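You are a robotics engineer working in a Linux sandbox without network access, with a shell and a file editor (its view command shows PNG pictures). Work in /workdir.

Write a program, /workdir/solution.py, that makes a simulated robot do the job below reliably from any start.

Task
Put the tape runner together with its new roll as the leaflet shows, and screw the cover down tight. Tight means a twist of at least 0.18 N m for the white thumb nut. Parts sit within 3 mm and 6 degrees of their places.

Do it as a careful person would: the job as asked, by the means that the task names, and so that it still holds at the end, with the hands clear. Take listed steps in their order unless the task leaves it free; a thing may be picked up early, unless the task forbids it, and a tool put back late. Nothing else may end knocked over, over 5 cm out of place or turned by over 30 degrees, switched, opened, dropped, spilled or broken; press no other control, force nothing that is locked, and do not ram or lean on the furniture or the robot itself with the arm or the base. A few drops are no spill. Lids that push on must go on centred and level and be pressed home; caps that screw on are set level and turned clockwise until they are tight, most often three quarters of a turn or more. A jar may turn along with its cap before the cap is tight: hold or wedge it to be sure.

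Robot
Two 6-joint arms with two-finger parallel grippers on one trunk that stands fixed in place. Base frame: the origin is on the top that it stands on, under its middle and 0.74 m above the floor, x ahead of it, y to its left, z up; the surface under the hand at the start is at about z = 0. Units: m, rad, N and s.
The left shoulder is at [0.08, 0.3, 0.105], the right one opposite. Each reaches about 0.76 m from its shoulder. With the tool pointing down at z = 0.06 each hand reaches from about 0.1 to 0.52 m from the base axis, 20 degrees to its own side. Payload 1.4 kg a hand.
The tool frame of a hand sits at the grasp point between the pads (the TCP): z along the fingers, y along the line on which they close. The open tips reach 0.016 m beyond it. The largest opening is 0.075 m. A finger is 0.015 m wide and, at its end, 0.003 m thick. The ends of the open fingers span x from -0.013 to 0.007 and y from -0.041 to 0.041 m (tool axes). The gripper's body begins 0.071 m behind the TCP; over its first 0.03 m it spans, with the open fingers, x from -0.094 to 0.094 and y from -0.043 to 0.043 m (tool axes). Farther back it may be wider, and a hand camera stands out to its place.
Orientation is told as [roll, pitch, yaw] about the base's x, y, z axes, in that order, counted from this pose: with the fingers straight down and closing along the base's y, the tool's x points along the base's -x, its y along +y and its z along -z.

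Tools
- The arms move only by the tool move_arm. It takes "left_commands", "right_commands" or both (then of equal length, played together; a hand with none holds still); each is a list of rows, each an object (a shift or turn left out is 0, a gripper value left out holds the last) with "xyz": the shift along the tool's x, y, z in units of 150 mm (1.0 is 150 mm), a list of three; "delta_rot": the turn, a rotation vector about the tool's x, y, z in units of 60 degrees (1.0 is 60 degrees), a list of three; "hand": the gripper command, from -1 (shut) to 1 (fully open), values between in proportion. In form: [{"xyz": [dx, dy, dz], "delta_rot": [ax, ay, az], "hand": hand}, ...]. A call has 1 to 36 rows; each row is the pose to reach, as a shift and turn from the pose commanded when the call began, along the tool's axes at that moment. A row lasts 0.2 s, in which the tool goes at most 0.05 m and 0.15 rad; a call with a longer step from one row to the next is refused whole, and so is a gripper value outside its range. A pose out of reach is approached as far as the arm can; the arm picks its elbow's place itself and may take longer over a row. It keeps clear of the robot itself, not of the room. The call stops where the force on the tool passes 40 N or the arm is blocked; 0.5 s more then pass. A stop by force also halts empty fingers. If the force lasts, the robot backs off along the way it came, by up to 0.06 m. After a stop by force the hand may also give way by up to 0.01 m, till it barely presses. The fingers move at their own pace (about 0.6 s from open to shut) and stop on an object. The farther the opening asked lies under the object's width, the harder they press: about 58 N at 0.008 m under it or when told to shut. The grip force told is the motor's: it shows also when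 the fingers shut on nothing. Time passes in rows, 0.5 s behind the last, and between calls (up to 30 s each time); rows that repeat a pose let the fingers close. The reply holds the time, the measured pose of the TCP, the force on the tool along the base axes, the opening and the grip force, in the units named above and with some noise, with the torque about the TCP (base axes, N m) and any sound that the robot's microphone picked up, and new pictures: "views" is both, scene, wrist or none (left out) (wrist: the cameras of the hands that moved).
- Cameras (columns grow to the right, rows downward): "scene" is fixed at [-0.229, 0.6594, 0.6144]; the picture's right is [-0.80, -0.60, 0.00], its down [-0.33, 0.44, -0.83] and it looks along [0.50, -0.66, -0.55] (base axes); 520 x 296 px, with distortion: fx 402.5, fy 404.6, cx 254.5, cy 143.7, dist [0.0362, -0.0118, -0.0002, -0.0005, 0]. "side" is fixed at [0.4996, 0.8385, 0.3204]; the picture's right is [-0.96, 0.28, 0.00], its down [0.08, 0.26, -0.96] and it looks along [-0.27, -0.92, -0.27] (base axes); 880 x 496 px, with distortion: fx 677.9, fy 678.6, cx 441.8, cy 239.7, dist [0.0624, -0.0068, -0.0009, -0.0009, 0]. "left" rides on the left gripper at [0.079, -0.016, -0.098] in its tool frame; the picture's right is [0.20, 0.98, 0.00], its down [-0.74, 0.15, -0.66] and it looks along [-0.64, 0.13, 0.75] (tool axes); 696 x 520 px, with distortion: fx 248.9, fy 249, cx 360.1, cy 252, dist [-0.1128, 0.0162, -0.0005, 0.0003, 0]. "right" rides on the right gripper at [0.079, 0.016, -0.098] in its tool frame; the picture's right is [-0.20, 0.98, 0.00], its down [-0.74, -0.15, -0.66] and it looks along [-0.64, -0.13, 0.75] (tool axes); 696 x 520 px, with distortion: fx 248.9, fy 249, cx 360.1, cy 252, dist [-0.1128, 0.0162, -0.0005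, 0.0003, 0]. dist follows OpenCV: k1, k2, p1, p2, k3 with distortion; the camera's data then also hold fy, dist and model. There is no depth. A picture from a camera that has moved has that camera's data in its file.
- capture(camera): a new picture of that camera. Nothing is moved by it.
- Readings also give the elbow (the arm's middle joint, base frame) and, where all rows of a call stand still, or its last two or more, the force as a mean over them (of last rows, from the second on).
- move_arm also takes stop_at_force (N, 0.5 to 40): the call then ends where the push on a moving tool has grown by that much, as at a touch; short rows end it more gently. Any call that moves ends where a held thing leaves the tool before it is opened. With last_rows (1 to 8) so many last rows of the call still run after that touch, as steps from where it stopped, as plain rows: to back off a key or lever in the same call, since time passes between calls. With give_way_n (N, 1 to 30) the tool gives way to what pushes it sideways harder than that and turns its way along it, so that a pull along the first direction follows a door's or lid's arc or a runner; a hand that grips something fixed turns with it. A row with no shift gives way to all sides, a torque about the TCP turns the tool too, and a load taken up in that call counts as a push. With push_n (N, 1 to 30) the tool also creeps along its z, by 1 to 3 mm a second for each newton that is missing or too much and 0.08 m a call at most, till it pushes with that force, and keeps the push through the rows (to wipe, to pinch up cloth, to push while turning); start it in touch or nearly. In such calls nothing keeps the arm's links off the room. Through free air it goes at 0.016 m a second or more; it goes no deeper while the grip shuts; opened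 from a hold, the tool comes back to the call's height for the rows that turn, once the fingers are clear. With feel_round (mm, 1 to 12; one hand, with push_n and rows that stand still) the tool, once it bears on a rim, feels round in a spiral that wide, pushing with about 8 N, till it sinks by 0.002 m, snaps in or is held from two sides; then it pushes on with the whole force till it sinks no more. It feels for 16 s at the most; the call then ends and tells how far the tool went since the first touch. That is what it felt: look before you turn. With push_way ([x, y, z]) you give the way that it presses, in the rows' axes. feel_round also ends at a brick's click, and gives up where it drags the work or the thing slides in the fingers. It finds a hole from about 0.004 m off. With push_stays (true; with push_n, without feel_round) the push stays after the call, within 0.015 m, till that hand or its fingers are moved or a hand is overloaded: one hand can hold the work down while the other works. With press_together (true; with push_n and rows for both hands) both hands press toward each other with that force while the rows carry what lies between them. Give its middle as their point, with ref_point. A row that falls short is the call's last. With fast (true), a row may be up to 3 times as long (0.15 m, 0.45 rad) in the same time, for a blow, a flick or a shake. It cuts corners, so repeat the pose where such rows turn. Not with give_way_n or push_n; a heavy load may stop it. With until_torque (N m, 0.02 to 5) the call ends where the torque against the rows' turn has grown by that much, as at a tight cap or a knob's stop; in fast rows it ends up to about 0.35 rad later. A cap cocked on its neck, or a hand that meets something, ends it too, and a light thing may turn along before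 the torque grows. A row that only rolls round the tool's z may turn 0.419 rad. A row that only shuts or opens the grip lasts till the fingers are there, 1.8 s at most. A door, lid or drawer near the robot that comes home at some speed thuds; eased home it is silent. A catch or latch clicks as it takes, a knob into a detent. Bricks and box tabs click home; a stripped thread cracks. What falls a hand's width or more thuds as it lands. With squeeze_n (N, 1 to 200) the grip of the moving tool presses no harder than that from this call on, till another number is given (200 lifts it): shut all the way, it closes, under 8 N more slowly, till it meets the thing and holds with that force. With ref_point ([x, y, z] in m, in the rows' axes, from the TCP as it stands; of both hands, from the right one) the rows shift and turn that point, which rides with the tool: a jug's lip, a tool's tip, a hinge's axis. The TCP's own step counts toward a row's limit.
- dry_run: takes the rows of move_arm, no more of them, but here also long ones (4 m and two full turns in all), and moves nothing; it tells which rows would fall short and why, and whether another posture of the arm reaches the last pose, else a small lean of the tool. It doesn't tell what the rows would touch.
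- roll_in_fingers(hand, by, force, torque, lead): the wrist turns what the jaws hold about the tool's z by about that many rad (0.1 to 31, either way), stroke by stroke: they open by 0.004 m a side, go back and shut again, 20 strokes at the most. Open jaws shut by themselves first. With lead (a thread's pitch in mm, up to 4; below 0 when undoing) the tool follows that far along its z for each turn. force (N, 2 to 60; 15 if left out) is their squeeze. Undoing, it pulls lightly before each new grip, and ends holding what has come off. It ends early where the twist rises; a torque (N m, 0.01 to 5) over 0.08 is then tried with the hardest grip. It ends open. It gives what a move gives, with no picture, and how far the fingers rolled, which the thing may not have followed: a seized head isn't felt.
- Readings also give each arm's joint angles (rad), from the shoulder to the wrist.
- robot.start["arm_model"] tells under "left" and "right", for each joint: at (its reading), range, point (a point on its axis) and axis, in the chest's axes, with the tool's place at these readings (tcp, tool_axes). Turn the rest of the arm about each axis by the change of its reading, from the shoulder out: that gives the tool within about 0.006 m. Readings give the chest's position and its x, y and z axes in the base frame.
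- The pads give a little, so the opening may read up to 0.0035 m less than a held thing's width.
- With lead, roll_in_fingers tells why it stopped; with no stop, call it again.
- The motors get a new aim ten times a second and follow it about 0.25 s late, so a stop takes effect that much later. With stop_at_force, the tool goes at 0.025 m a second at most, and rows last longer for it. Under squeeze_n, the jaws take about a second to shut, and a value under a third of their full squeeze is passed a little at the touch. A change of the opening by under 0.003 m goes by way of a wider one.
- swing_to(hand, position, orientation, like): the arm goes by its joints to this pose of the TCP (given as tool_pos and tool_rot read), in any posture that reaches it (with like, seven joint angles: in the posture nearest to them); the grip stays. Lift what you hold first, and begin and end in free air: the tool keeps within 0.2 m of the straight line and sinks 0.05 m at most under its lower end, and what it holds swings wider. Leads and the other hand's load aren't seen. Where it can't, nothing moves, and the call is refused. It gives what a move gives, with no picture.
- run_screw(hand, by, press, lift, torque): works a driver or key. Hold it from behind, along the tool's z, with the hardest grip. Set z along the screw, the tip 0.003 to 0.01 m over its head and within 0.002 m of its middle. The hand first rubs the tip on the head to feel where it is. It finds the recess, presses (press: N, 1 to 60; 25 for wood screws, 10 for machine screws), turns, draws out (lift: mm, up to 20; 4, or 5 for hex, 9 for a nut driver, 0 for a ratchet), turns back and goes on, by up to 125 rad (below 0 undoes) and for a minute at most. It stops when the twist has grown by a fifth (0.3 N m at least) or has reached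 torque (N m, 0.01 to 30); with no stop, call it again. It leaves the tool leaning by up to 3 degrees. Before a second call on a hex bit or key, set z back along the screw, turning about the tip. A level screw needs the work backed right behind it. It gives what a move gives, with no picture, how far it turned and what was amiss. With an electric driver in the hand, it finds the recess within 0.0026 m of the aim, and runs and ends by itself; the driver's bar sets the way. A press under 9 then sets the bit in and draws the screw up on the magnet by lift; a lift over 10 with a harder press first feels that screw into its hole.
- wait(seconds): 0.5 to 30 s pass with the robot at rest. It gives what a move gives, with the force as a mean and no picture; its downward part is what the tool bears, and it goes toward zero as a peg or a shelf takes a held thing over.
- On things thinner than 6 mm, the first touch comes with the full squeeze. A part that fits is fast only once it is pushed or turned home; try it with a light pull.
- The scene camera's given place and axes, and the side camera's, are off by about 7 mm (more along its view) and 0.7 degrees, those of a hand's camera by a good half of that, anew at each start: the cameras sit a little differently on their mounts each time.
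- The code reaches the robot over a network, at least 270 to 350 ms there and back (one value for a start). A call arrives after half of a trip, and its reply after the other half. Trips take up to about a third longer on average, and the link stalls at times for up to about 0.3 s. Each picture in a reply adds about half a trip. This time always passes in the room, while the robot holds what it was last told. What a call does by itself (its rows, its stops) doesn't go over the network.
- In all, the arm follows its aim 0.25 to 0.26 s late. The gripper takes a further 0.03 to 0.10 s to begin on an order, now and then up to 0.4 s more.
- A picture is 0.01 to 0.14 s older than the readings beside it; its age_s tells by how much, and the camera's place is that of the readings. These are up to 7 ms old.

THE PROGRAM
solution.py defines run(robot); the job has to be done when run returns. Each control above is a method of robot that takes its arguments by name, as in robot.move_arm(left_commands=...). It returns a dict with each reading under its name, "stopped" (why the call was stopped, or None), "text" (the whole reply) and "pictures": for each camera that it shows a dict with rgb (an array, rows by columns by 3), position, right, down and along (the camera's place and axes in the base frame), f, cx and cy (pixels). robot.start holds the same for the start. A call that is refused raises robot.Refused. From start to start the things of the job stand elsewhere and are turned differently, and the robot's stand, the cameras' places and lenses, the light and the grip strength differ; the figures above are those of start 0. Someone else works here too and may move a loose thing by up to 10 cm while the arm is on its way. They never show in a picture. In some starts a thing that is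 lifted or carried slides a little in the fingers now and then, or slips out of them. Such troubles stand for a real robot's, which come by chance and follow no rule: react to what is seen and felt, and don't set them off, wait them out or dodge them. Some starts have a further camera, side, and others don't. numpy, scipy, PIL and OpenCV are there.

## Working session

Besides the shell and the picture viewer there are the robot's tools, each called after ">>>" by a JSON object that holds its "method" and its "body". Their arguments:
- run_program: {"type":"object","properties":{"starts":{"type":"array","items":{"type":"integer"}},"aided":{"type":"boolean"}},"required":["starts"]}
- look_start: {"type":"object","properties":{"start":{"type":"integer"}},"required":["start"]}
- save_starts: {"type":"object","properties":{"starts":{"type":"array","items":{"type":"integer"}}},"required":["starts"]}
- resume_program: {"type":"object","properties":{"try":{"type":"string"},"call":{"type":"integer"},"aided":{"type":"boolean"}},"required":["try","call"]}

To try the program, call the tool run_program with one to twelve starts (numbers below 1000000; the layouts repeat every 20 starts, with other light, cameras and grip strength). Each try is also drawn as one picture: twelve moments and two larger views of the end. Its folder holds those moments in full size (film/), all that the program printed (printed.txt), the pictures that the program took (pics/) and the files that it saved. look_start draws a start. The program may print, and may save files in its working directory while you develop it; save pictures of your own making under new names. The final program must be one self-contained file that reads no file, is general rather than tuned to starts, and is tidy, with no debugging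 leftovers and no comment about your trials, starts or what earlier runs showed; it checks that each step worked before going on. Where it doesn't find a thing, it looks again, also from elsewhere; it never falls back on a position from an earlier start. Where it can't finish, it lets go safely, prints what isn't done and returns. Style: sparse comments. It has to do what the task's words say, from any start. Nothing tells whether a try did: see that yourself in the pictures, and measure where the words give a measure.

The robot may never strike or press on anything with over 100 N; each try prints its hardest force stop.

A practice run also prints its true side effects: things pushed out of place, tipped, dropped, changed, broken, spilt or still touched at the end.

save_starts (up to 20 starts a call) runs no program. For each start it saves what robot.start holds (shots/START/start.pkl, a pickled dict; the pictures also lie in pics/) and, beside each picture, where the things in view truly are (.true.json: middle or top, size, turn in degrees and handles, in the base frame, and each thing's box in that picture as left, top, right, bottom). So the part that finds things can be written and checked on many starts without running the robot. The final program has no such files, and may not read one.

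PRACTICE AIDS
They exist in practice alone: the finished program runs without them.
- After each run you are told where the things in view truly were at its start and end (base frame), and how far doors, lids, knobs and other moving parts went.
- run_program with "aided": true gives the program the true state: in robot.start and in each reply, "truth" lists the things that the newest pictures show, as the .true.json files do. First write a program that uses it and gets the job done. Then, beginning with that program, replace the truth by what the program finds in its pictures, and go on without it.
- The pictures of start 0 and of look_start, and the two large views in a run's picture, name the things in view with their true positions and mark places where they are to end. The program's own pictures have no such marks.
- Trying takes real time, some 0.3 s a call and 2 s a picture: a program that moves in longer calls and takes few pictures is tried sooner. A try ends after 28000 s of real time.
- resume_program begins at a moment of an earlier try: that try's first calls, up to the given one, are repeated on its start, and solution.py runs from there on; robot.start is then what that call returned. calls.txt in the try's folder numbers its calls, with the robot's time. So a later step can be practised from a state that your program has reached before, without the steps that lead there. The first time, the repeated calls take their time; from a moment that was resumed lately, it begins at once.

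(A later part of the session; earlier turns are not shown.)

```bash
cd /workdir; cat src/f_world.py
```

```text
# ---------------------------------------------------------------- the scene

BOARD = 8 * MM
CELL = 2.5 * MM
GROUND = np.stack(np.meshgrid(np.arange(0.04, 0.68, CELL), np.arange(-0.56, 0.68, CELL), indexing="ij"), -1)
LEAFLET = Solid(prism([(172, -270), (172, 270), (380, -270), (380, 270)], 0).tolist()
                + box((362, 380), (-270, 270), (265,)).tolist())
WALL = Solid(box((-500, 400), (-900, -640), (0, 500)))
COLUMNS = [Solid(prism(ring(62, (30, 0), 12), 0, 600))] + [
    Solid(prism(ring(55, (60, y), 12), 0, 150)) for y in (-300, 300)]
FIT_FLOOR = doubt(0.12 * MM, 0.15 * DEG)


def stencil(mark, yaw, slant):
    """Positive where a mark, seen at a slant, covers its mid plane, and negative round that."""
    mark = mark @ rot(UP * yaw).T
    outline = (mark[:, :2] + np.outer(mark[:, 2] - mark[:, 2].mean(), slant)) / CELL
    half = int(np.abs(outline).max()) + 6
    corners = cv2.convexHull(np.round((outline[:, ::-1] + half) * 16).astype(np.int32))
    inside = cv2.fillConvexPoly(np.zeros((2 * half + 1,) * 2, np.float32), corners, 1, shift=4)
    band = cv2.dilate(inside, cv2.getStructuringElement(cv2.MORPH_ELLIPSE, (9, 9))) - inside
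    return inside / inside.sum() - band / band.sum()


class Scene:
    """What is known of the hands and the things, kept up from the hands' pictures."""

    def __init__(self, robot):
        self.robot, self.filter = robot, Filter()
        self.board = Thing("board", project_board(), self.filter)
        self.hands = [Hand(robot, side, self.board) for side in ("left", "right")]
        self.things = [Thing(name, shape, self.filter) for name, shape in (
            ("cover", runner_cover()), ("case", runner_case()),
            ("large wheel", wheel(32, 12, blue)), ("small wheel", wheel(18, 8, yellow)),
            ("tape roll", tape_roll()), ("spool", tube(15, 8.6, 15, red, leaving(red), 10)),
            ("guide roller", tube(7, 3.6, 20, green, green_edge, 15)),
            ("nose roller", tube(9, 3.6, 20, black, dark_edge, 15)), ("thumb nut", thumb_nut()))]
        self.cover, self.case, self.nut = self.things[0], self.things[1], self.things[-1]

    def fixtures(self):
        return [(self.board.pose, LEAFLET), (self.board.pose, WALL)] + [(np.eye(4), column) for column in COLUMNS]

    def overhang(self, X):
        """How far points lie outside the board's outline."""
        return (np.abs(apply(inv(self.board.pose), X)[..., :2]) - self.board.shape.mark[0, :2]).max(-1)

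    def blockers(self, hand, but=None, pose=None):
        """What may hide a thing from a hand's camera, as (pose in the camera's frame, solid, margin)."""
        pose = hand.pose if pose is None else pose
        solids = [(T, solid, 1.2 * MM) for T, solid in hand.solids(pose)]
        for other in self.hands:
            if other is not hand:
                solids += [(T, solid, 8 * MM) for T, solid in other.solids() + [(other.pose, CAMERA)]]
        for thing in self.things:
            if thing.known and thing is not but and not (but and thing.rides(but)):
                inside = thing is self.case and but is not self.board
                T = pose @ thing.local if thing is hand.load else thing.pose
                solids += [(T, solid, 0.7 * MM) for solid in thing.shape.solids[2 * inside:]]
        if but is self.cover and self.case.parent is None and norm(but.middle - self.case.middle) < 0.15:
            solids += [(T, solid, -1.5 * MM) for T, solid in self.case.solids()[:2]]
        if but is not None and but is not self.board and but.known and self.overhang(but.middle) > 0:
            solids += [(T, solid, 0) for T, solid in self.board.solids()]
        back = inv(pose @ hand.mount)
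        return [(back @ T, solid, margin) for T, solid, margin in solids]

    def tracer(self, hand, view, thing, pose=None):
        """Gives a thing's edges in sight for a pose in the camera's frame, with all that rides on it."""
        blockers, riders = self.blockers(hand, thing, pose), []
        for other in self.things:
            if other.rides(thing) and (thing is not self.cover or other is self.nut):
                riders += [(inv(thing.pose) @ T, solid, 0.7 * MM) for T, solid in other.solids()]
        if self.case.parent is thing:
            riders += [(self.case.local, solid, -1.5 * MM) for solid in self.case.shape.solids[:2]]
        return lambda T: trace_shape(view, T, thing.shape, blockers + [(T @ X, *rest) for X, *rest in riders])

    def fit(self, hand, view, thing, T, covariance):
        return Fit(view, inv(hand.pose @ hand.mount) @ T, covariance + FIT_FLOOR,
                   self.tracer(hand, view, thing), thing.shape.noise)

    def relation(self, hand, thing):
        return thing.jacobian() - carry(inv(hand.pose) @ thing.pose) @ hand.jacobian()

    def measure(self, hand, view, thing, slack=0.0):
        return self.fit(hand, view, thing, thing.pose, self.filter.project(self.relation(hand, thing)) + slack)

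    def accept(self, hand, thing, fit):
        self.filter.fuse(self.relation(hand, thing), fit.info, fit.pull, FIT_FLOOR)
        thing.stale = False
        if thing.parent is None and not thing.resting and not self.on_case(thing):
            self.rest(thing)

    def on_case(self, thing):
        place = apply(inv(self.case.pose), thing.middle) * [1, 1, 0] + 2 * MM * UP
        return thing is not self.case and self.case.known and self.case.shape.solids[0].depth(place) < 0

    def propped(self, thing, T):
        """Whether a thing at T could lean on the board's edge or on a neighbour."""
        place, reach = apply(T, thing.shape.middle), thing.shape.radius + 6 * MM
        if thing.shape.round:
            edge = abs(self.overhang(place)) < reach
        else:
            edge = abs(np.sign(self.overhang(apply(T, thing.shape.corners))[:, None] + [-5 * MM, 5 * MM]).mean()) < 1
        return edge or any(solid.depth(apply(inv(X), place)) < reach for other in self.things
                           if other.known and other is not thing and other.parent not in self.hands
                           for X, solid in other.solids())

    def rest(self, thing):
        """Takes in that a thing stands or lies flat, or else that its lowest corner is on the ground."""
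        T, J, shape = thing.pose, thing.jacobian(), thing.shape
        R, lying = T[:3, :3], shape.reversible and abs(T[2, 2]) < 0.5
        lean, error = R[:2] @ J[3:], rotvec(between(R[:, 2], UP))[:2]
        if lying:
            lean, error = (unit(cross(R[:, 2], UP)) @ R @ J[3:])[None], np.array([-np.arcsin(R[2, 2])])
        corners = apply(T, shape.corners)
        over = self.overhang(corners)
        floors = [0.0] * int(over.max() > -5 * MM) + [BOARD] * int(over.min() < 5 * MM)

        def rise(point):
            return (R[2] @ carry(shift(*point))[:3] @ J)[None]

        most = 2.5 * np.sqrt(np.trace(self.filter.project(lean))) + norm(error)
        if len(floors) == 2 and self.filter.project(rise(shape.middle))[0, 0] > (1.5 * MM) ** 2:
            return
        if len(floors) == 1 or most < 0.4 * BOARD / shape.radius:
            height = (shape.radius if lying else shape.middle[2]) - thing.middle[2]
            sink = min(np.add(floors, height), key=abs)
            thing.resting = self.filter.assume(np.vstack([lean, rise(shape.middle)]), np.r_[error, sink],
                                               np.r_[np.full(len(error), 0.15 * DEG), 0.2 * MM], 16)
        if not thing.resting:
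            low = corners[:, 2].argmin()
            sink = min(np.subtract(floors, corners[low, 2]), key=abs)
            self.filter.assume(rise(shape.corners[low]), np.array([sink]), np.array([0.7 * MM]), 9)

    def ground_colours(self, hand, view, height):
        """The picture laid out on a level plane, and where it shows that plane."""
        X = np.dstack([GROUND, np.full(GROUND.shape[:2], height)])
        seen = apply(inv(hand.pose @ hand.mount), X)
        shown = view.shows(seen) & (norm(seen, axis=2) < 0.5)
        shown[shown] = ~hidden(seen[shown], self.blockers(hand)[:6])
        if self.board.known:
            local = apply(inv(self.board.pose), X)
            shown &= (local[..., 0] < 0.19) | (np.abs(local[..., 1]) > 0.27)
        return view.colours(view.pixels(seen)), shown

    def candidates(self, hand, view, thing):
        """Poses at which a picture has the thing's mark."""
        shape, eye = thing.shape, (hand.pose @ hand.mount)[:3, 3]
        height = shape.mark[:, 2].mean() + BOARD / 2
        colours, shown = self.ground_colours(hand, view, height)
        tint = ((shape.tint(colours) - 0.5 * (not shape.round)) * shown).astype(np.float32)
        if shape.round:
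            scores = cv2.filter2D(tint, -1, stencil(shape.mark, 0, (0, 0))) * shown
        else:
            scores = cv2.blur(tint, (25, 25))
        for other in self.things:
            if other.known and other is not thing and other.shape.round == shape.round and other.parent is None:
                scores[norm(GROUND - other.middle[:2], axis=2) < max(other.shape.radius * 0.7, 0.015)] = 0
        found = []
        while len(found) < 4 and scores.max() > 0.08:
            place = GROUND[np.unravel_index(scores.argmax(), scores.shape)]
            near = norm(GROUND - place, axis=2) < 1.5 * shape.radius
            scores[near] = 0
            if shape.round:
                found.append(shift(*place, BOARD / 2))
                continue
            slant, matches = (place - eye[:2]) / (eye[2] - height), []
            for yaw in np.arange(36) * 10 * DEG:
                match = cv2.filter2D(tint, -1, stencil(shape.mark, yaw, slant)) * near
                place = GROUND[np.unravel_index(match.argmax(), match.shape)]
                matches.append((match.max(), yaw, frame(rot(UP * yaw), np.r_[place, BOARD / 2])))
            best = max(matches, key=first)
            flipped = max((m for m in matches if np.cos(m[1] - best[1]) < 0), key=first)
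            found += [best[2], flipped[2]]
        return found

    def postures(self, hand, view, thing, T, thorough):
        """The best fit of a thing near T: upright, lying or, where something may prop it, leaning."""
        shape, middle, best = thing.shape, shift(*thing.shape.middle), None
        guesses = [(0, 0, [0.015, 0.015, 0.02 if shape.round else 0.08])]
        if shape.reversible and shape.radius < 0.02:
            guesses += [(90, azimuth, [0.03, 0.2, 0.02]) for azimuth in range(0, 180, 30)]
        if self.propped(thing, T):
            free = [0.15, 0.15, 0.02] if shape.round else [0.06, 0.06, 0.08]
            guesses.insert(1, (0, 0, free))
            for k, lean in enumerate((22, 45, 72) if shape.round else ()):
                guesses += [(lean, azimuth + 30 * k, free) for azimuth in range(0, 360, 60)]
        for lean, azimuth, turn in guesses:
            guess = T @ middle @ frame(rot(UP * azimuth * DEG) @ rot([lean * DEG, 0, 0])) @ inv(middle)
            fit = self.fit(hand, view, thing, guess, doubt(6 * MM, turn, inv(middle)))
            fit.merit = fit.score * fit.quality * (1 - 0.004 * fit.surprise) * (1 - 0.06 * (turn[0] > 0.05))
            fit.merit *= fit.groups / shape.groups
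            if best is None or fit.merit > best.merit:
                best = fit
            if best.quality < 0.15 or best.quality > 0.85 and not thorough and turn[0] > 0.05:
                break
        return best

    def detect(self, hand, view, thing, places=None, thorough=False):
        """Seeks a thing afresh in a picture."""
        places = self.candidates(hand, view, thing) if places is None else places
        fits = [self.postures(hand, view, thing, T, thorough) for T in places]
        fits = [f for f in fits if f.quality > 0.65 and f.merit > 0.35 and f.share > 0.45 and f.surprise < 30
                and f.groups == thing.shape.groups]
        if not fits:
            return False
        best = max(fits, key=lambda fit: fit.merit)
        T = hand.pose @ hand.mount @ best.T
        if thing.shape.reversible and T[:3, 2] @ (UP + 0.3 * thing.pose[:3, 2]) < 0:
            T = T @ thing.shape.flip
        if thing.shape.round:
            T[:3, :3] = between(thing.pose[:3, 2], T[:3, 2]) @ thing.pose[:3, :3]
        turn = 0.2 if self.propped(thing, T) or tilt(T) > 45 * DEG else 0.03
        thing.put(None, T, spread(10 * MM, [turn, turn, 0.02 if thing.shape.round else 0.1]))
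        fit = self.fit(hand, view, thing, T, doubt(0.3 * MM, 0.01))
        if fit.count:
            self.accept(hand, thing, fit)
        return True

    def slack(self, thing):
        """The covariance of a slip in the fingers, or of a push across the table."""
        T, shape = thing.pose, thing.shape
        if thing.parent in self.hands:
            return doubt([4 * MM, 0, 4 * MM], [0, 0.12, 0.02], shift(*-PINCH) @ thing.local)
        turn = 0.12 if shape.round else 0.06
        if self.propped(thing, T):
            return doubt(4 * MM, [turn, turn, 0.06 * (not shape.round)], shift(*-shape.middle))
        yaw = turn * (not shape.round or tilt(T) > 45 * DEG)
        return doubt([4 * MM, 4 * MM, 0], [0, 0, yaw], shift(*-thing.middle) @ T)

    def track(self, hand, view, thing, wanted):
        """Measures a known thing in a picture. Returns whether the picture shows it."""
        fit = self.measure(hand, view, thing)
        if fit.count < 15 or fit.share < (0.03 if thing is self.board else 0.2 if wanted else 0.5):
            return False
        good = fit.quality > (0.45 if thing.parent in self.hands else 0.6) and fit.surprise < 25
        if thing is not self.board and not (good and fit.quality > 0.8 and fit.surprise < 12):
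            slack = self.slack(thing)
            loose = self.measure(hand, view, thing, slack)
            if loose.quality > max(0.6, fit.quality + 0.1 * good) and (wanted or loose.share > 0.8):
                thing.loosen(slack)
                fit, good = loose, True
        if good:
            self.accept(hand, thing, fit)
        elif thing is not self.board and thing.parent is None and fit.share > 0.75:
            if wanted or fit.quality < 0.25:
                good = self.detect(hand, view, thing)
                thing.known = good or fit.quality > 0.25
        return good

    def study(self, hand, view, wanted=(), seek=False):
        """Takes in a picture and returns the things that it shows."""
        seen = set()
        self.track(hand, view, self.board, False)
        for thing in sorted(self.things, key=lambda thing: thing in wanted):
            if thing is self.case and thing.parent is self.cover:
                continue
            if thing.known:
                shown = self.track(hand, view, thing, thing in wanted)
            else:
                shown = (seek or thing in wanted) and self.detect(hand, view, thing)
            if shown:
                seen.add(thing)
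        return seen

    def picture(self, hand):
        return View(self.robot.capture(camera=hand.side)["pictures"][hand.side])

    def look(self, hand, *wanted):
        """Takes a picture and tells whether it shows all the wanted things."""
        return self.study(hand, self.picture(hand), wanted) >= set(wanted)

    def find_board(self, shots):
        votes = np.zeros(GROUND.shape[:2], np.float32)
        for hand, reply, view in shots:
            hand.read(reply)
            colours, shown = self.ground_colours(hand, view, BOARD)
            votes += (wood(colours) - 0.4) * shown
        size = tuple(int(2 * half / CELL) for half in self.board.shape.mark[0, 1::-1])
        scores = cv2.blur(np.clip(votes, -0.4, 0.6), size, borderType=cv2.BORDER_CONSTANT)
        place = GROUND[np.unravel_index(scores.argmax(), scores.shape)]
        self.board.put(None, shift(*place), spread([0.012, 0.012, 1e-5], [1e-5, 1e-5, 2 * DEG]))
        self.board.resting = True
        return scores.max() > 0.15
```

```bash
cd /workdir; cat src/g_plan.py
```

```text
# ---------------------------------------------------------------- planning

HOVER = 0.04


class Setback(Exception):
    """A step went wrong in a way that calls for a new look and a new plan."""


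class Obstacles:
    def __init__(self, solids):
        self.solids = [solid for _, solid in solids]
        self.backs = [inv(T) for T, _ in solids]
        corners = [apply(T, solid.corners) for T, solid in solids]
        self.low = np.array([c.min(0) for c in corners]) - 0.025
        self.high = np.array([c.max(0) for c in corners]) + 0.025

    def gap(self, X):
        """The least distance of points from the table and the solids, up to 25 mm."""
        gap = min(X[:, 2].min(), 0.025)
        for i in np.flatnonzero(((self.low < X.max(0)) & (self.high > X.min(0))).all(1)):
            near = X[X[:, 2] < self.high[i, 2]]
            near = near[((near > self.low[i]) & (near < self.high[i])).all(1)]
            if len(near):
                gap = min(gap, self.solids[i].depth(apply(self.backs[i], near)).min())
        return gap


def grasp(shape, yaw, pitch, back=0.0):
    """The tool's pose in a thing's frame."""
    return frame(tool_axes(yaw, pitch), shape.grip) @ shift(*-PINCH) @ shift(z=-back)


def spun(T, yaw, about):
    return shift(*about) @ frame(rot(UP * yaw)) @ shift(*-about) @ T


def lifted(T, height):
    return shift(z=height) @ T


def slant(G):
    """The angle between a grasp and the held thing's axis."""
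    return np.arccos(np.clip(-G[2, 2], -1, 1))


def gape(shape):
    return min(shape.width + 0.016, OPEN)


class Planner(Scene):
    def __init__(self, robot):
        super().__init__(robot)
        self.reserved = []

    def obstacles(self, hand, *ignored, others=True):
        solids = self.fixtures() + self.board.solids()
        for thing in self.things:
            if thing.known and thing not in ignored and thing is not hand.load and not thing.rides(hand):
                solids += thing.solids()
        for other in self.hands:
            if others and other is not hand:
                solids += other.solids() + [(other.pose, CAMERA)]
        return Obstacles(solids)

    def cloud(self, hand, opening=None):
        cloud = hand_cloud(max(hand.opening, opening or 0))
        return np.vstack([cloud, apply(hand.load.local, hand.load.shape.cloud)]) if hand.load else cloud

    def crossings(self, hand, up, over):
        """Ways from one raised pose to another: direct, or drawn in toward the shoulder."""
        direct = hand.arc(up, over)
        yield direct
        for T, pull in product((direct[len(direct) // 2], over, up), (0.05, 0.1)):
            via = shift(*unit((hand.arm.waist - T[:3, 3]) * [1, 1, 0]) * pull) @ T
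            if hand.reaches(via):
                yield hand.arc(up, via) + hand.arc(via, over)

    def route(self, hand, goal, opening=None):
        """Up, across and down, as low as is clear."""
        obstacles, cloud = self.obstacles(hand), self.cloud(hand, opening)
        start, best = hand.pose, (0.002, None)
        for height in np.arange(min(start[2, 3], goal[2, 3]), 0.22, 0.008):
            up, over = hand.raised(start, height), hand.raised(goal, height)
            if up is None or over is None:
                break
            ends = min(obstacles.gap(apply(T, cloud)) for T in (up, over))
            for across in self.crossings(hand, up, over) if ends > best[0] else []:
                if min(hand.headroom(hand.joints(T)[0]) for T in across) < -3 * MM:
                    continue
                checked = [T for a, b in zip([up] + across, across) for T in straight(a, b, 0.015)]
                gap = min([ends] + [obstacles.gap(apply(T, cloud)) for T in checked])
                if gap > best[0]:
                    rise = [] if up is start else straight(start, up, 0.015) + [up]
                    sink = [] if over is goal else [over] + straight(over, goal)
                    best = gap, rise + across + sink
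                if gap > 0.013 or height < 0.1:
                    break
            if best[0] > 0.013:
                break
        return best[1]

    def strain(self, hand, *poses):
        """How awkward it is for an arm to be at these poses. Plans keep a margin for the grasp to come."""
        worst, margin = 0.0, hand.load is None
        for T in poses:
            q, slack = hand.joints(T)
            room = slack > 0.04 + 0.04 * margin and hand.headroom(q)
            if room <= 4 * MM * margin:
                return np.inf
            worst = max(worst, 0.06 / slack + 0.1 * q[5] ** 2 + 0.5 * np.cos(q[4]) ** 2 + np.exp(-room / 0.012))
        return worst

    def access(self, hand, obstacles, cloud, T, rise):
        """The cost of bringing the fingers to T and of rising from there."""
        cost = self.strain(hand, T, lifted(T, rise), T @ shift(z=-HOVER))
        for pose in (T, T @ shift(z=-0.015), T @ shift(z=-0.03)):
            if cost < np.inf:
                gap = obstacles.gap(apply(pose, cloud))
                cost += np.inf if gap < (-0.5 if hand.load else 1.8) * MM else 0.5 * MM / max(gap, 0.3 * MM)
        return cost

    def pitches(self, thing):
        """The leans of the tool against a thing's axis that are worth a try, in degrees."""
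        if tilt(thing.pose) < 12 * DEG:
            return (0, -8, -16, -24, -32)
        return (20, 10, 0, -8, -16, -24, -32, -42, -52, -62, -70, -90, -105)

    def pickups(self, hand, thing):
        """Ways to take hold of a thing, as (cost, grasp), one for each that is held alike."""
        shape, T = thing.shape, thing.pose
        obstacles, cloud = self.obstacles(hand, thing, others=False), hand_cloud(gape(shape))
        own = Obstacles([(lifted(pose, 1), solid) for pose, solid in thing.solids()])
        yaws = np.arange(24) * 15 * DEG
        if thing is self.cover:
            yaws = yaws[::12]
        elif shape.round:
            yaws = yaws + heading(T[2, :2])
        found = {}
        for pitch in self.pitches(thing):
            for k, yaw in enumerate(yaws):
                for back in (0, 2 * MM, 4 * MM):
                    G = grasp(shape, yaw, pitch * DEG, back)
                    if abs((T @ G)[2, 1]) > 0.4 or self.strain(hand, T @ G) == np.inf:
                        break
                    cost = self.access(hand, obstacles, cloud, T @ G, 0.025)
                    if cost < np.inf and own.gap(apply(lifted(T @ G, 1), cloud)) > 1.8 * MM:
                        cost += abs(pitch) / 30 + back / (5 * MM) + abs((T @ G)[2, 1])
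                        key = (pitch, back) if shape.round else (pitch, k)
                        found[key] = min(found.get(key, (np.inf,)), (cost, G), key=first)
                        if not shape.round:
                            break
        return sorted(found.values(), key=first)

    def placing(self, hand, thing, G, targets, rise, bound=np.inf):
        """The best (cost, pose) to which a thing so held can be brought.

        The targets are (cost, function from the grasp to a pose or None), cheapest first.
        """
        obstacles = self.obstacles(hand, thing, others=False)
        cloud, best = hand_cloud(min(thing.shape.width + 0.01, OPEN)), (bound, None)
        for extra, target in targets:
            aim = target(G) if extra < best[0] else None
            if aim is None:
                continue
            spins = range(24 if thing.shape.round and tilt(aim) < 60 * DEG else 1)
            poses = [spun(aim, k * 15 * DEG, apply(aim, thing.shape.middle)) for k in spins]
            for least, T in sorted(((self.strain(hand, T @ G, lifted(T @ G, rise)), T) for T in poses), key=first):
                if extra + least >= best[0]:
                    break
                best = min(best, (extra + self.access(hand, obstacles, cloud, T @ G, rise), T), key=first)
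        return best

    def transfer(self, thing, targets, rise):
        """The best (cost, hand, grasp, pose) to bring a thing to one of the targets."""
        best = (np.inf, None, None, None)
        for hand in self.hands:
            way = 2 * min(norm(hand.pose[:3, 3] - thing.middle), 0.2)
            for cost, G in self.pickups(hand, thing):
                more, T = self.placing(hand, thing, G, targets, rise, best[0] - cost - way)
                if T is not None:
                    best = (cost + way + more, hand, G, T)
        return best

    def loose(self, but=None):
        return [thing for thing in self.things if thing.known and thing.parent is None and thing is not but]

    def spacing(self, thing, T, others):
        """How far a thing at T would be from each of the others, seen from above."""
        outline = cv2.convexHull(apply(T, thing.shape.corners)[:, :2].astype(np.float32))
        return [-max(cv2.pointPolygonTest(outline, point, True) for point in points) for points in others]

    def outlines(self, things):
        hulls = [cv2.convexHull(apply(t.pose, t.shape.corners)[:, :2].astype(np.float32))[:, 0] for t in things]
        rings = [np.vstack([np.linspace(a, b, int(norm(b - a) / 0.015) + 1, False)
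                            for a, b in zip(hull, np.roll(hull, -1, 0))]) for hull in hulls]
        return [[tuple(map(float, point)) for point in r[::1 + len(r) // 30]] + [tuple(map(float, r.mean(0)))]
                for r in rings]

    def laid(self, thing, R, place):
        """The pose of a thing turned by R whose middle is over that place, or None on an edge."""
        T = frame(R, np.r_[place, 0] - R @ thing.shape.middle)
        corners = apply(T, thing.shape.corners)
        over, local = self.overhang(corners), apply(inv(self.board.pose), corners)
        if local[:, 0].max() > 0.12 or over.min() < 0.015 and over.max() > -0.008:
            return None
        return lifted(T, BOARD * (over.max() < 0) - corners[:, 2].min())

    def reach(self, points):
        return cdist(np.reshape(points, (-1, 3))[:, :2], [hand.arm.waist[:2] for hand in self.hands])

    def siting(self, T):
        """How ill the case would lie for the work on it."""
        pins = apply(T, np.array(list(PINS.values())) * MM)
        reach = self.reach(pins)
        if self.overhang(pins).max() > -0.012 or self.overhang(pins[0]) > -0.025 or tilt(T) > 1.5 * DEG:
            return np.inf
        return (4 * ramp(reach[0].min(), 0.37, 0.45) + 2 * ramp(reach.max(0), 0.42, 0.54).sum()
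                + 4 * ramp(pins[:, 0].min(), 0.22, 0.14))

    def sites(self):
        """Places for the case, as (cost, pose, things in the way), the best first."""
        others, found = self.loose(self.case), []
        outlines = self.outlines(others)
        for yaw, x, y in product(np.arange(18) * 20 * DEG, np.arange(0.22, 0.4, 0.015), np.arange(-0.12, 0.15, 0.02)):
            T = self.laid(self.case, rot(UP * yaw), (x, y))
            if T is not None and self.siting(T) < 1.2:
                gaps = np.array(self.spacing(self.case, T, outlines))
                cost = self.siting(T) + 0.4 * (1 - T[:3, 0] @ self.cover.pose[:3, 0])
                cost += np.where(gaps < 0.012, 4, np.exp(-gaps / 0.025)).sum()
                found.append((cost, T, [thing for thing, gap in zip(others, gaps) if gap < 0.012]))
        return sorted(found, key=first)

    def stood(self, thing, place, G):
        """The pose in which to let go of a round thing so that it ends up standing."""
        lean = max(slant(G) - 36 * DEG, 0)
        return self.laid(thing, rot(G[:3, 1] * lean), place) if lean < 27 * DEG else None

    def spots(self, thing):
        """Targets at which to put a thing down clear of the others and well in reach."""
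        turns = [(0, np.eye(3))]
        if not thing.shape.round:
            turns = [(0.4 * (1 - np.cos(a)), rot(UP * (heading(self.case.pose[:, 0]) + a)))
                     for a in np.arange(12) * 30 * DEG]
        outlines, places = self.outlines(self.loose(thing)) + self.reserved, []
        for (cost, R), x, y in product(turns, np.arange(0.16, 0.46, 0.025), np.arange(-0.3, 0.45, 0.025)):
            T, reach = self.laid(thing, R, (x, y)), self.reach((x, y, 0))
            gaps = np.array(self.spacing(thing, T, outlines) if T is not None else [0])
            if (gaps > 0.018).all():
                cost += 2 * np.exp(-gaps / 0.03).sum() + 2 * ramp(reach.min(), 0.36, 0.46)
                cost += 2 * ramp(reach.min(), 0.26, 0.16) + ramp(x, 0.22, 0.14) + norm(thing.middle[:2] - (x, y))
                places.append((cost, T, (x, y)))
        places = sorted(places, key=first)
        places = places[:6] + places[6::max(4, len(places) // 12)]
        if not thing.shape.round:
            return [(cost, lambda G, T=T: T) for cost, T, _ in places]
        targets = [(cost, partial(self.stood, thing, place)) for cost, _, place in places]
        # What lies on its side can be stood up only when it lies across an arm's reach.
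        axis = thing.pose[:3, 2]
        for (cost, _, place), side in product(places, (-1, 1)) if abs(axis[2]) < 0.6 else ():
            waist = self.hands[self.reach((*place, 0)).argmin()].arm.waist
            yaw = heading(place - waist[:2]) + side * 90 * DEG - heading(axis)
            R = rot(UP * yaw) @ between(axis, axis * [1, 1, 0]) @ thing.pose[:3, :3]
            targets.append((cost + 6, lambda G, T=self.laid(thing, R, place): T))
        return sorted(targets, key=first)

    def share(self, hand, thing, T):
        """How much of a thing's outline a hand at T would see."""
        return self.tracer(hand, hand.lens, thing, T)(inv(T @ hand.mount) @ thing.pose)[1]

    def viewpoint(self, thing, tried):
        """The best (hand, pose, line of sight) from which a free hand sees a thing."""
        point, options = thing.middle, []
        for hand in self.hands:
            radial = heading(point - hand.arm.waist)
            for turn, pitch, farther, ahead, aside in product(
                    (0, 35, -35, 70, -70, 105, -105), (0, -15, -30, -45), (0, 0.04, 0.09),
                    (0.25, 0.45), (0, 0.6, -0.6)) if not hand.load else ():
                R = tool_axes(radial + turn * DEG, pitch * DEG)
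                way = R @ unit([-ahead, aside, 1])
                T = frame(R, point - (0.125 + thing.shape.radius + farther) * way - R @ hand.mount[:3, 3])
                cost = np.arccos(-way[2]) / 0.5 + farther / 0.06 + abs(aside) / 2
                cost += 2 * norm(T[:3, 3] - hand.pose[:3, 3])
                cost += sum(3 * np.exp(-(norm(way - old) / 0.35) ** 2) for old in tried)
                options.append((cost, hand, T, way))
        obstacles = {hand: self.obstacles(hand, others=False) for hand in self.hands}
        best = (np.inf, None, None, None)
        for cost, hand, T, way in sorted(options, key=first):
            if cost < best[0]:
                cost += self.strain(hand, T)
            if cost < best[0] and obstacles[hand].gap(apply(T, self.cloud(hand))) > 0.014:
                best = min(best, (cost + 6 * (1 - self.share(hand, thing, T)), hand, T, way), key=first)
        return best[1:]
```

```bash
cd /workdir; cat src/h_skills.py
```

```text
# ---------------------------------------------------------------- handling

LOOKOUTS = [(0.38, 0.27, 0, -5), (0.25, 0.42, 25, -5), (0.29, 0.1, -45, -5), (0.2, 0.29, -10, 0)]


def distance(a, b):
    """How far apart two poses are, with a turn counted at an arm of 70 mm."""
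    move = untwist(inv(a) @ b)
    return max(norm(move[:3]), 0.07 * norm(move[3:]))


class Handler(Planner):
    def other(self, hand):
        return self.hands[hand is self.hands[0]]

    def move(self, hand, poses, opening=None, **options):
        if not hand.follow(poses, opening, **options):
            raise Setback(f"the {hand.side} hand was stopped: {hand.stopped}")
        if hand.load and hand.opening < hand.load.shape.width - 4.5 * MM:
            raise Setback(f"the {hand.load.name} has slipped out")

    def glide(self, hand, goal, step=0.012, **options):
        self.move(hand, straight(hand.pose, goal, step), **options)

    def drive(self, hand, goal, opening=None):
        way = self.route(hand, goal, opening)
        if way is None:
            raise Setback(f"no clear way for the {hand.side} hand")
        self.move(hand, way, opening)

    def park(self, hand):
        if distance(hand.pose, hand.lookout(*PARK)) > 0.02:
            self.drive(hand, hand.lookout(*PARK))

    def travel(self, hand, goal, opening=None):
        self.park(self.other(hand))
        self.drive(hand, goal, opening)

    def survey(self):
        """Finds the board and the things, from high enough to touch nothing."""
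        shots = []
        for hand in self.hands:
            start = View(self.robot.start["pictures"][hand.side])
            hand.calibrate(start)
            for pose in ((0.29, 0.1, -45, -5), PARK):
                self.move(hand, hand.arc(hand.pose, hand.lookout(*pose)), rest=2)
                shots.append((hand, hand.reply, self.picture(hand)))
            shots.insert(-1, (hand, self.robot.start, start))
        self.find_board(shots)
        for hand, reply, view in shots:
            hand.read(reply)
            self.study(hand, view, seek=True)

    def examine(self, hand, thing):
        """Looks at a loose thing closely, with an open mind on how it leans."""
        view = self.picture(hand)
        thing.stale = thing not in self.study(hand, view, [thing])
        if not thing.stale and thing.shape.round and not thing.resting and not self.on_case(thing):
            self.detect(hand, view, thing, [shift(*thing.middle - thing.shape.middle)], thorough=True)
        return not thing.stale

    def locate(self, thing):
        """Looks for a missing thing where it was last, and then all over the table."""
        tried = []
        while thing.local[:3, 3].any() and len(tried) < 3 and (thing.stale or not thing.known):
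            hand, pose, way = self.viewpoint(thing, tried)
            if hand is None:
                break
            tried.append(way)
            self.travel(hand, pose)
            self.examine(hand, thing)
        thing.known &= not thing.stale
        for hand, place in product(self.hands, LOOKOUTS):
            if not thing.known and not hand.load and hand.reaches(hand.lookout(*place)):
                self.travel(hand, hand.lookout(*place), OPEN)
                self.study(hand, self.picture(hand), seek=True)
        if not thing.known:
            raise Setback(f"the {thing.name} is not to be found")

    def plan(self, thing, targets, rise):
        """The best transfer, taking either end of a lying tube for its foot."""
        best = self.transfer(thing, targets(), rise)
        if thing.shape.reversible and tilt(thing.pose) > 60 * DEG:
            thing.flip()
            other = self.transfer(thing, targets(), rise)
            if other[0] < best[0]:
                return other
            thing.flip()
        return best

    def take(self, thing, targets, rise=0.02):
        """Picks up a thing so that it can go to one of the targets. Returns whether there was a way."""
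        for _ in range(4):
            self.locate(thing)
            _, hand, G, _ = self.plan(thing, targets, rise)
            if hand is None:
                return False
            expected = thing.pose @ G
            self.travel(hand, expected @ shift(z=-HOVER), gape(thing.shape))
            if self.examine(hand, thing) and distance(expected, thing.pose @ G) < 8 * MM:
                self.pick(hand, thing, G)
                return True
        raise Setback(f"the {thing.name} is not where it seemed")

    def pick(self, hand, thing, G):
        for back in (0.018, 0):
            self.glide(hand, thing.pose @ G @ shift(z=-back))
            expected = thing.pose @ G
            thing.stale = not self.look(hand, thing)
            if thing.stale or distance(expected, thing.pose @ G) > 6 * MM:
                raise Setback(f"the {thing.name} is not between the fingers")
        hand.settle(thing.pose @ G, 1.2 * MM, 2)
        hand.grip(0)
        if abs(hand.opening - thing.shape.width + 1.5 * MM) > 3 * MM:
            hand.grip(gape(thing.shape))
            thing.stale = True
            raise Setback(f"the {thing.name} is not gripped squarely")
        self.hold(hand, thing)

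    def hold(self, hand, thing):
        """Takes in that the pads have centred and squared what they hold."""
        thing.attach(hand)
        hand.load = thing
        thing.loosen(doubt([0.6 * MM, 3 * MM, 0.4 * MM], [0.06, 0.015, 0.06], shift(*-PINCH) @ thing.local))
        across, grip = thing.local[1, :3], thing.shape.grip
        axes = np.eye(3)[::2] if thing is self.cover else [UP]
        J = np.array([np.r_[across, cross(grip, across)]] + [np.r_[0, 0, 0, cross(a, across)] for a in axes])
        error = -np.r_[apply(thing.local, grip)[1], np.dot(axes, across)]
        self.filter.assume(J @ self.filter.select(thing.slots), error, np.r_[0.25 * MM, [0.01] * len(axes)])

    def holding(self, hand, T):
        """The hand's pose at which its load is at T."""
        return T @ inv(hand.load.local)

    def release(self, hand, covariance):
        thing, hand.load = hand.load, None
        thing.attach(None)
        thing.loosen(covariance)
        thing.stale = True
        hand.grip(min(thing.shape.width + 0.01, OPEN))

    def withdraw(self, hand):
        for length in np.array([1, 0.75, 0.5, 0.25]) * HOVER:
            if hand.reaches(hand.pose @ shift(z=-length)):
                return self.glide(hand, hand.pose @ shift(z=-length))

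    def put_down(self, hand, targets):
        """Puts what a hand holds at one of the targets. Returns whether there was a way."""
        thing = hand.load
        _, T = self.placing(hand, thing, inv(thing.local), targets, 0.02)
        if T is None:
            return False
        self.travel(hand, self.holding(hand, lifted(T, 0.012)))
        self.look(hand, thing)
        self.glide(hand, self.holding(hand, lifted(T, -MM)), 0.004, rest=2)
        self.release(hand, doubt(2 * MM, 0.04))
        if thing.shape.round and 3 * DEG < tilt(T) < 45 * DEG:
            thing.put(None, self.laid(thing, np.eye(3), thing.middle[:2]), spread(3 * MM, 0.05))
        self.withdraw(hand)
        self.examine(hand, thing)
        return True

    def recover(self):
        """Takes stock of the grips after a setback and lifts the hands out of harm's way."""
        for hand in self.hands:
            thing = hand.load
            if thing:
                hand.grip(0)
            if thing and hand.opening < thing.shape.width - 4.5 * MM:
                print(f"The {thing.name} has slipped out.")
                self.release(hand, doubt(0.01, 0.1))
                thing.put(None, lifted(thing.pose, BOARD - thing.pose[2, 3]), spread(0.01, 0.1))
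                thing.known = False
            for height in (0.1, 0.085, 0.07):
                up = hand.raised(hand.pose, height)
                if up is not None:
                    hand.slide(up, 0.008)
                    break
```

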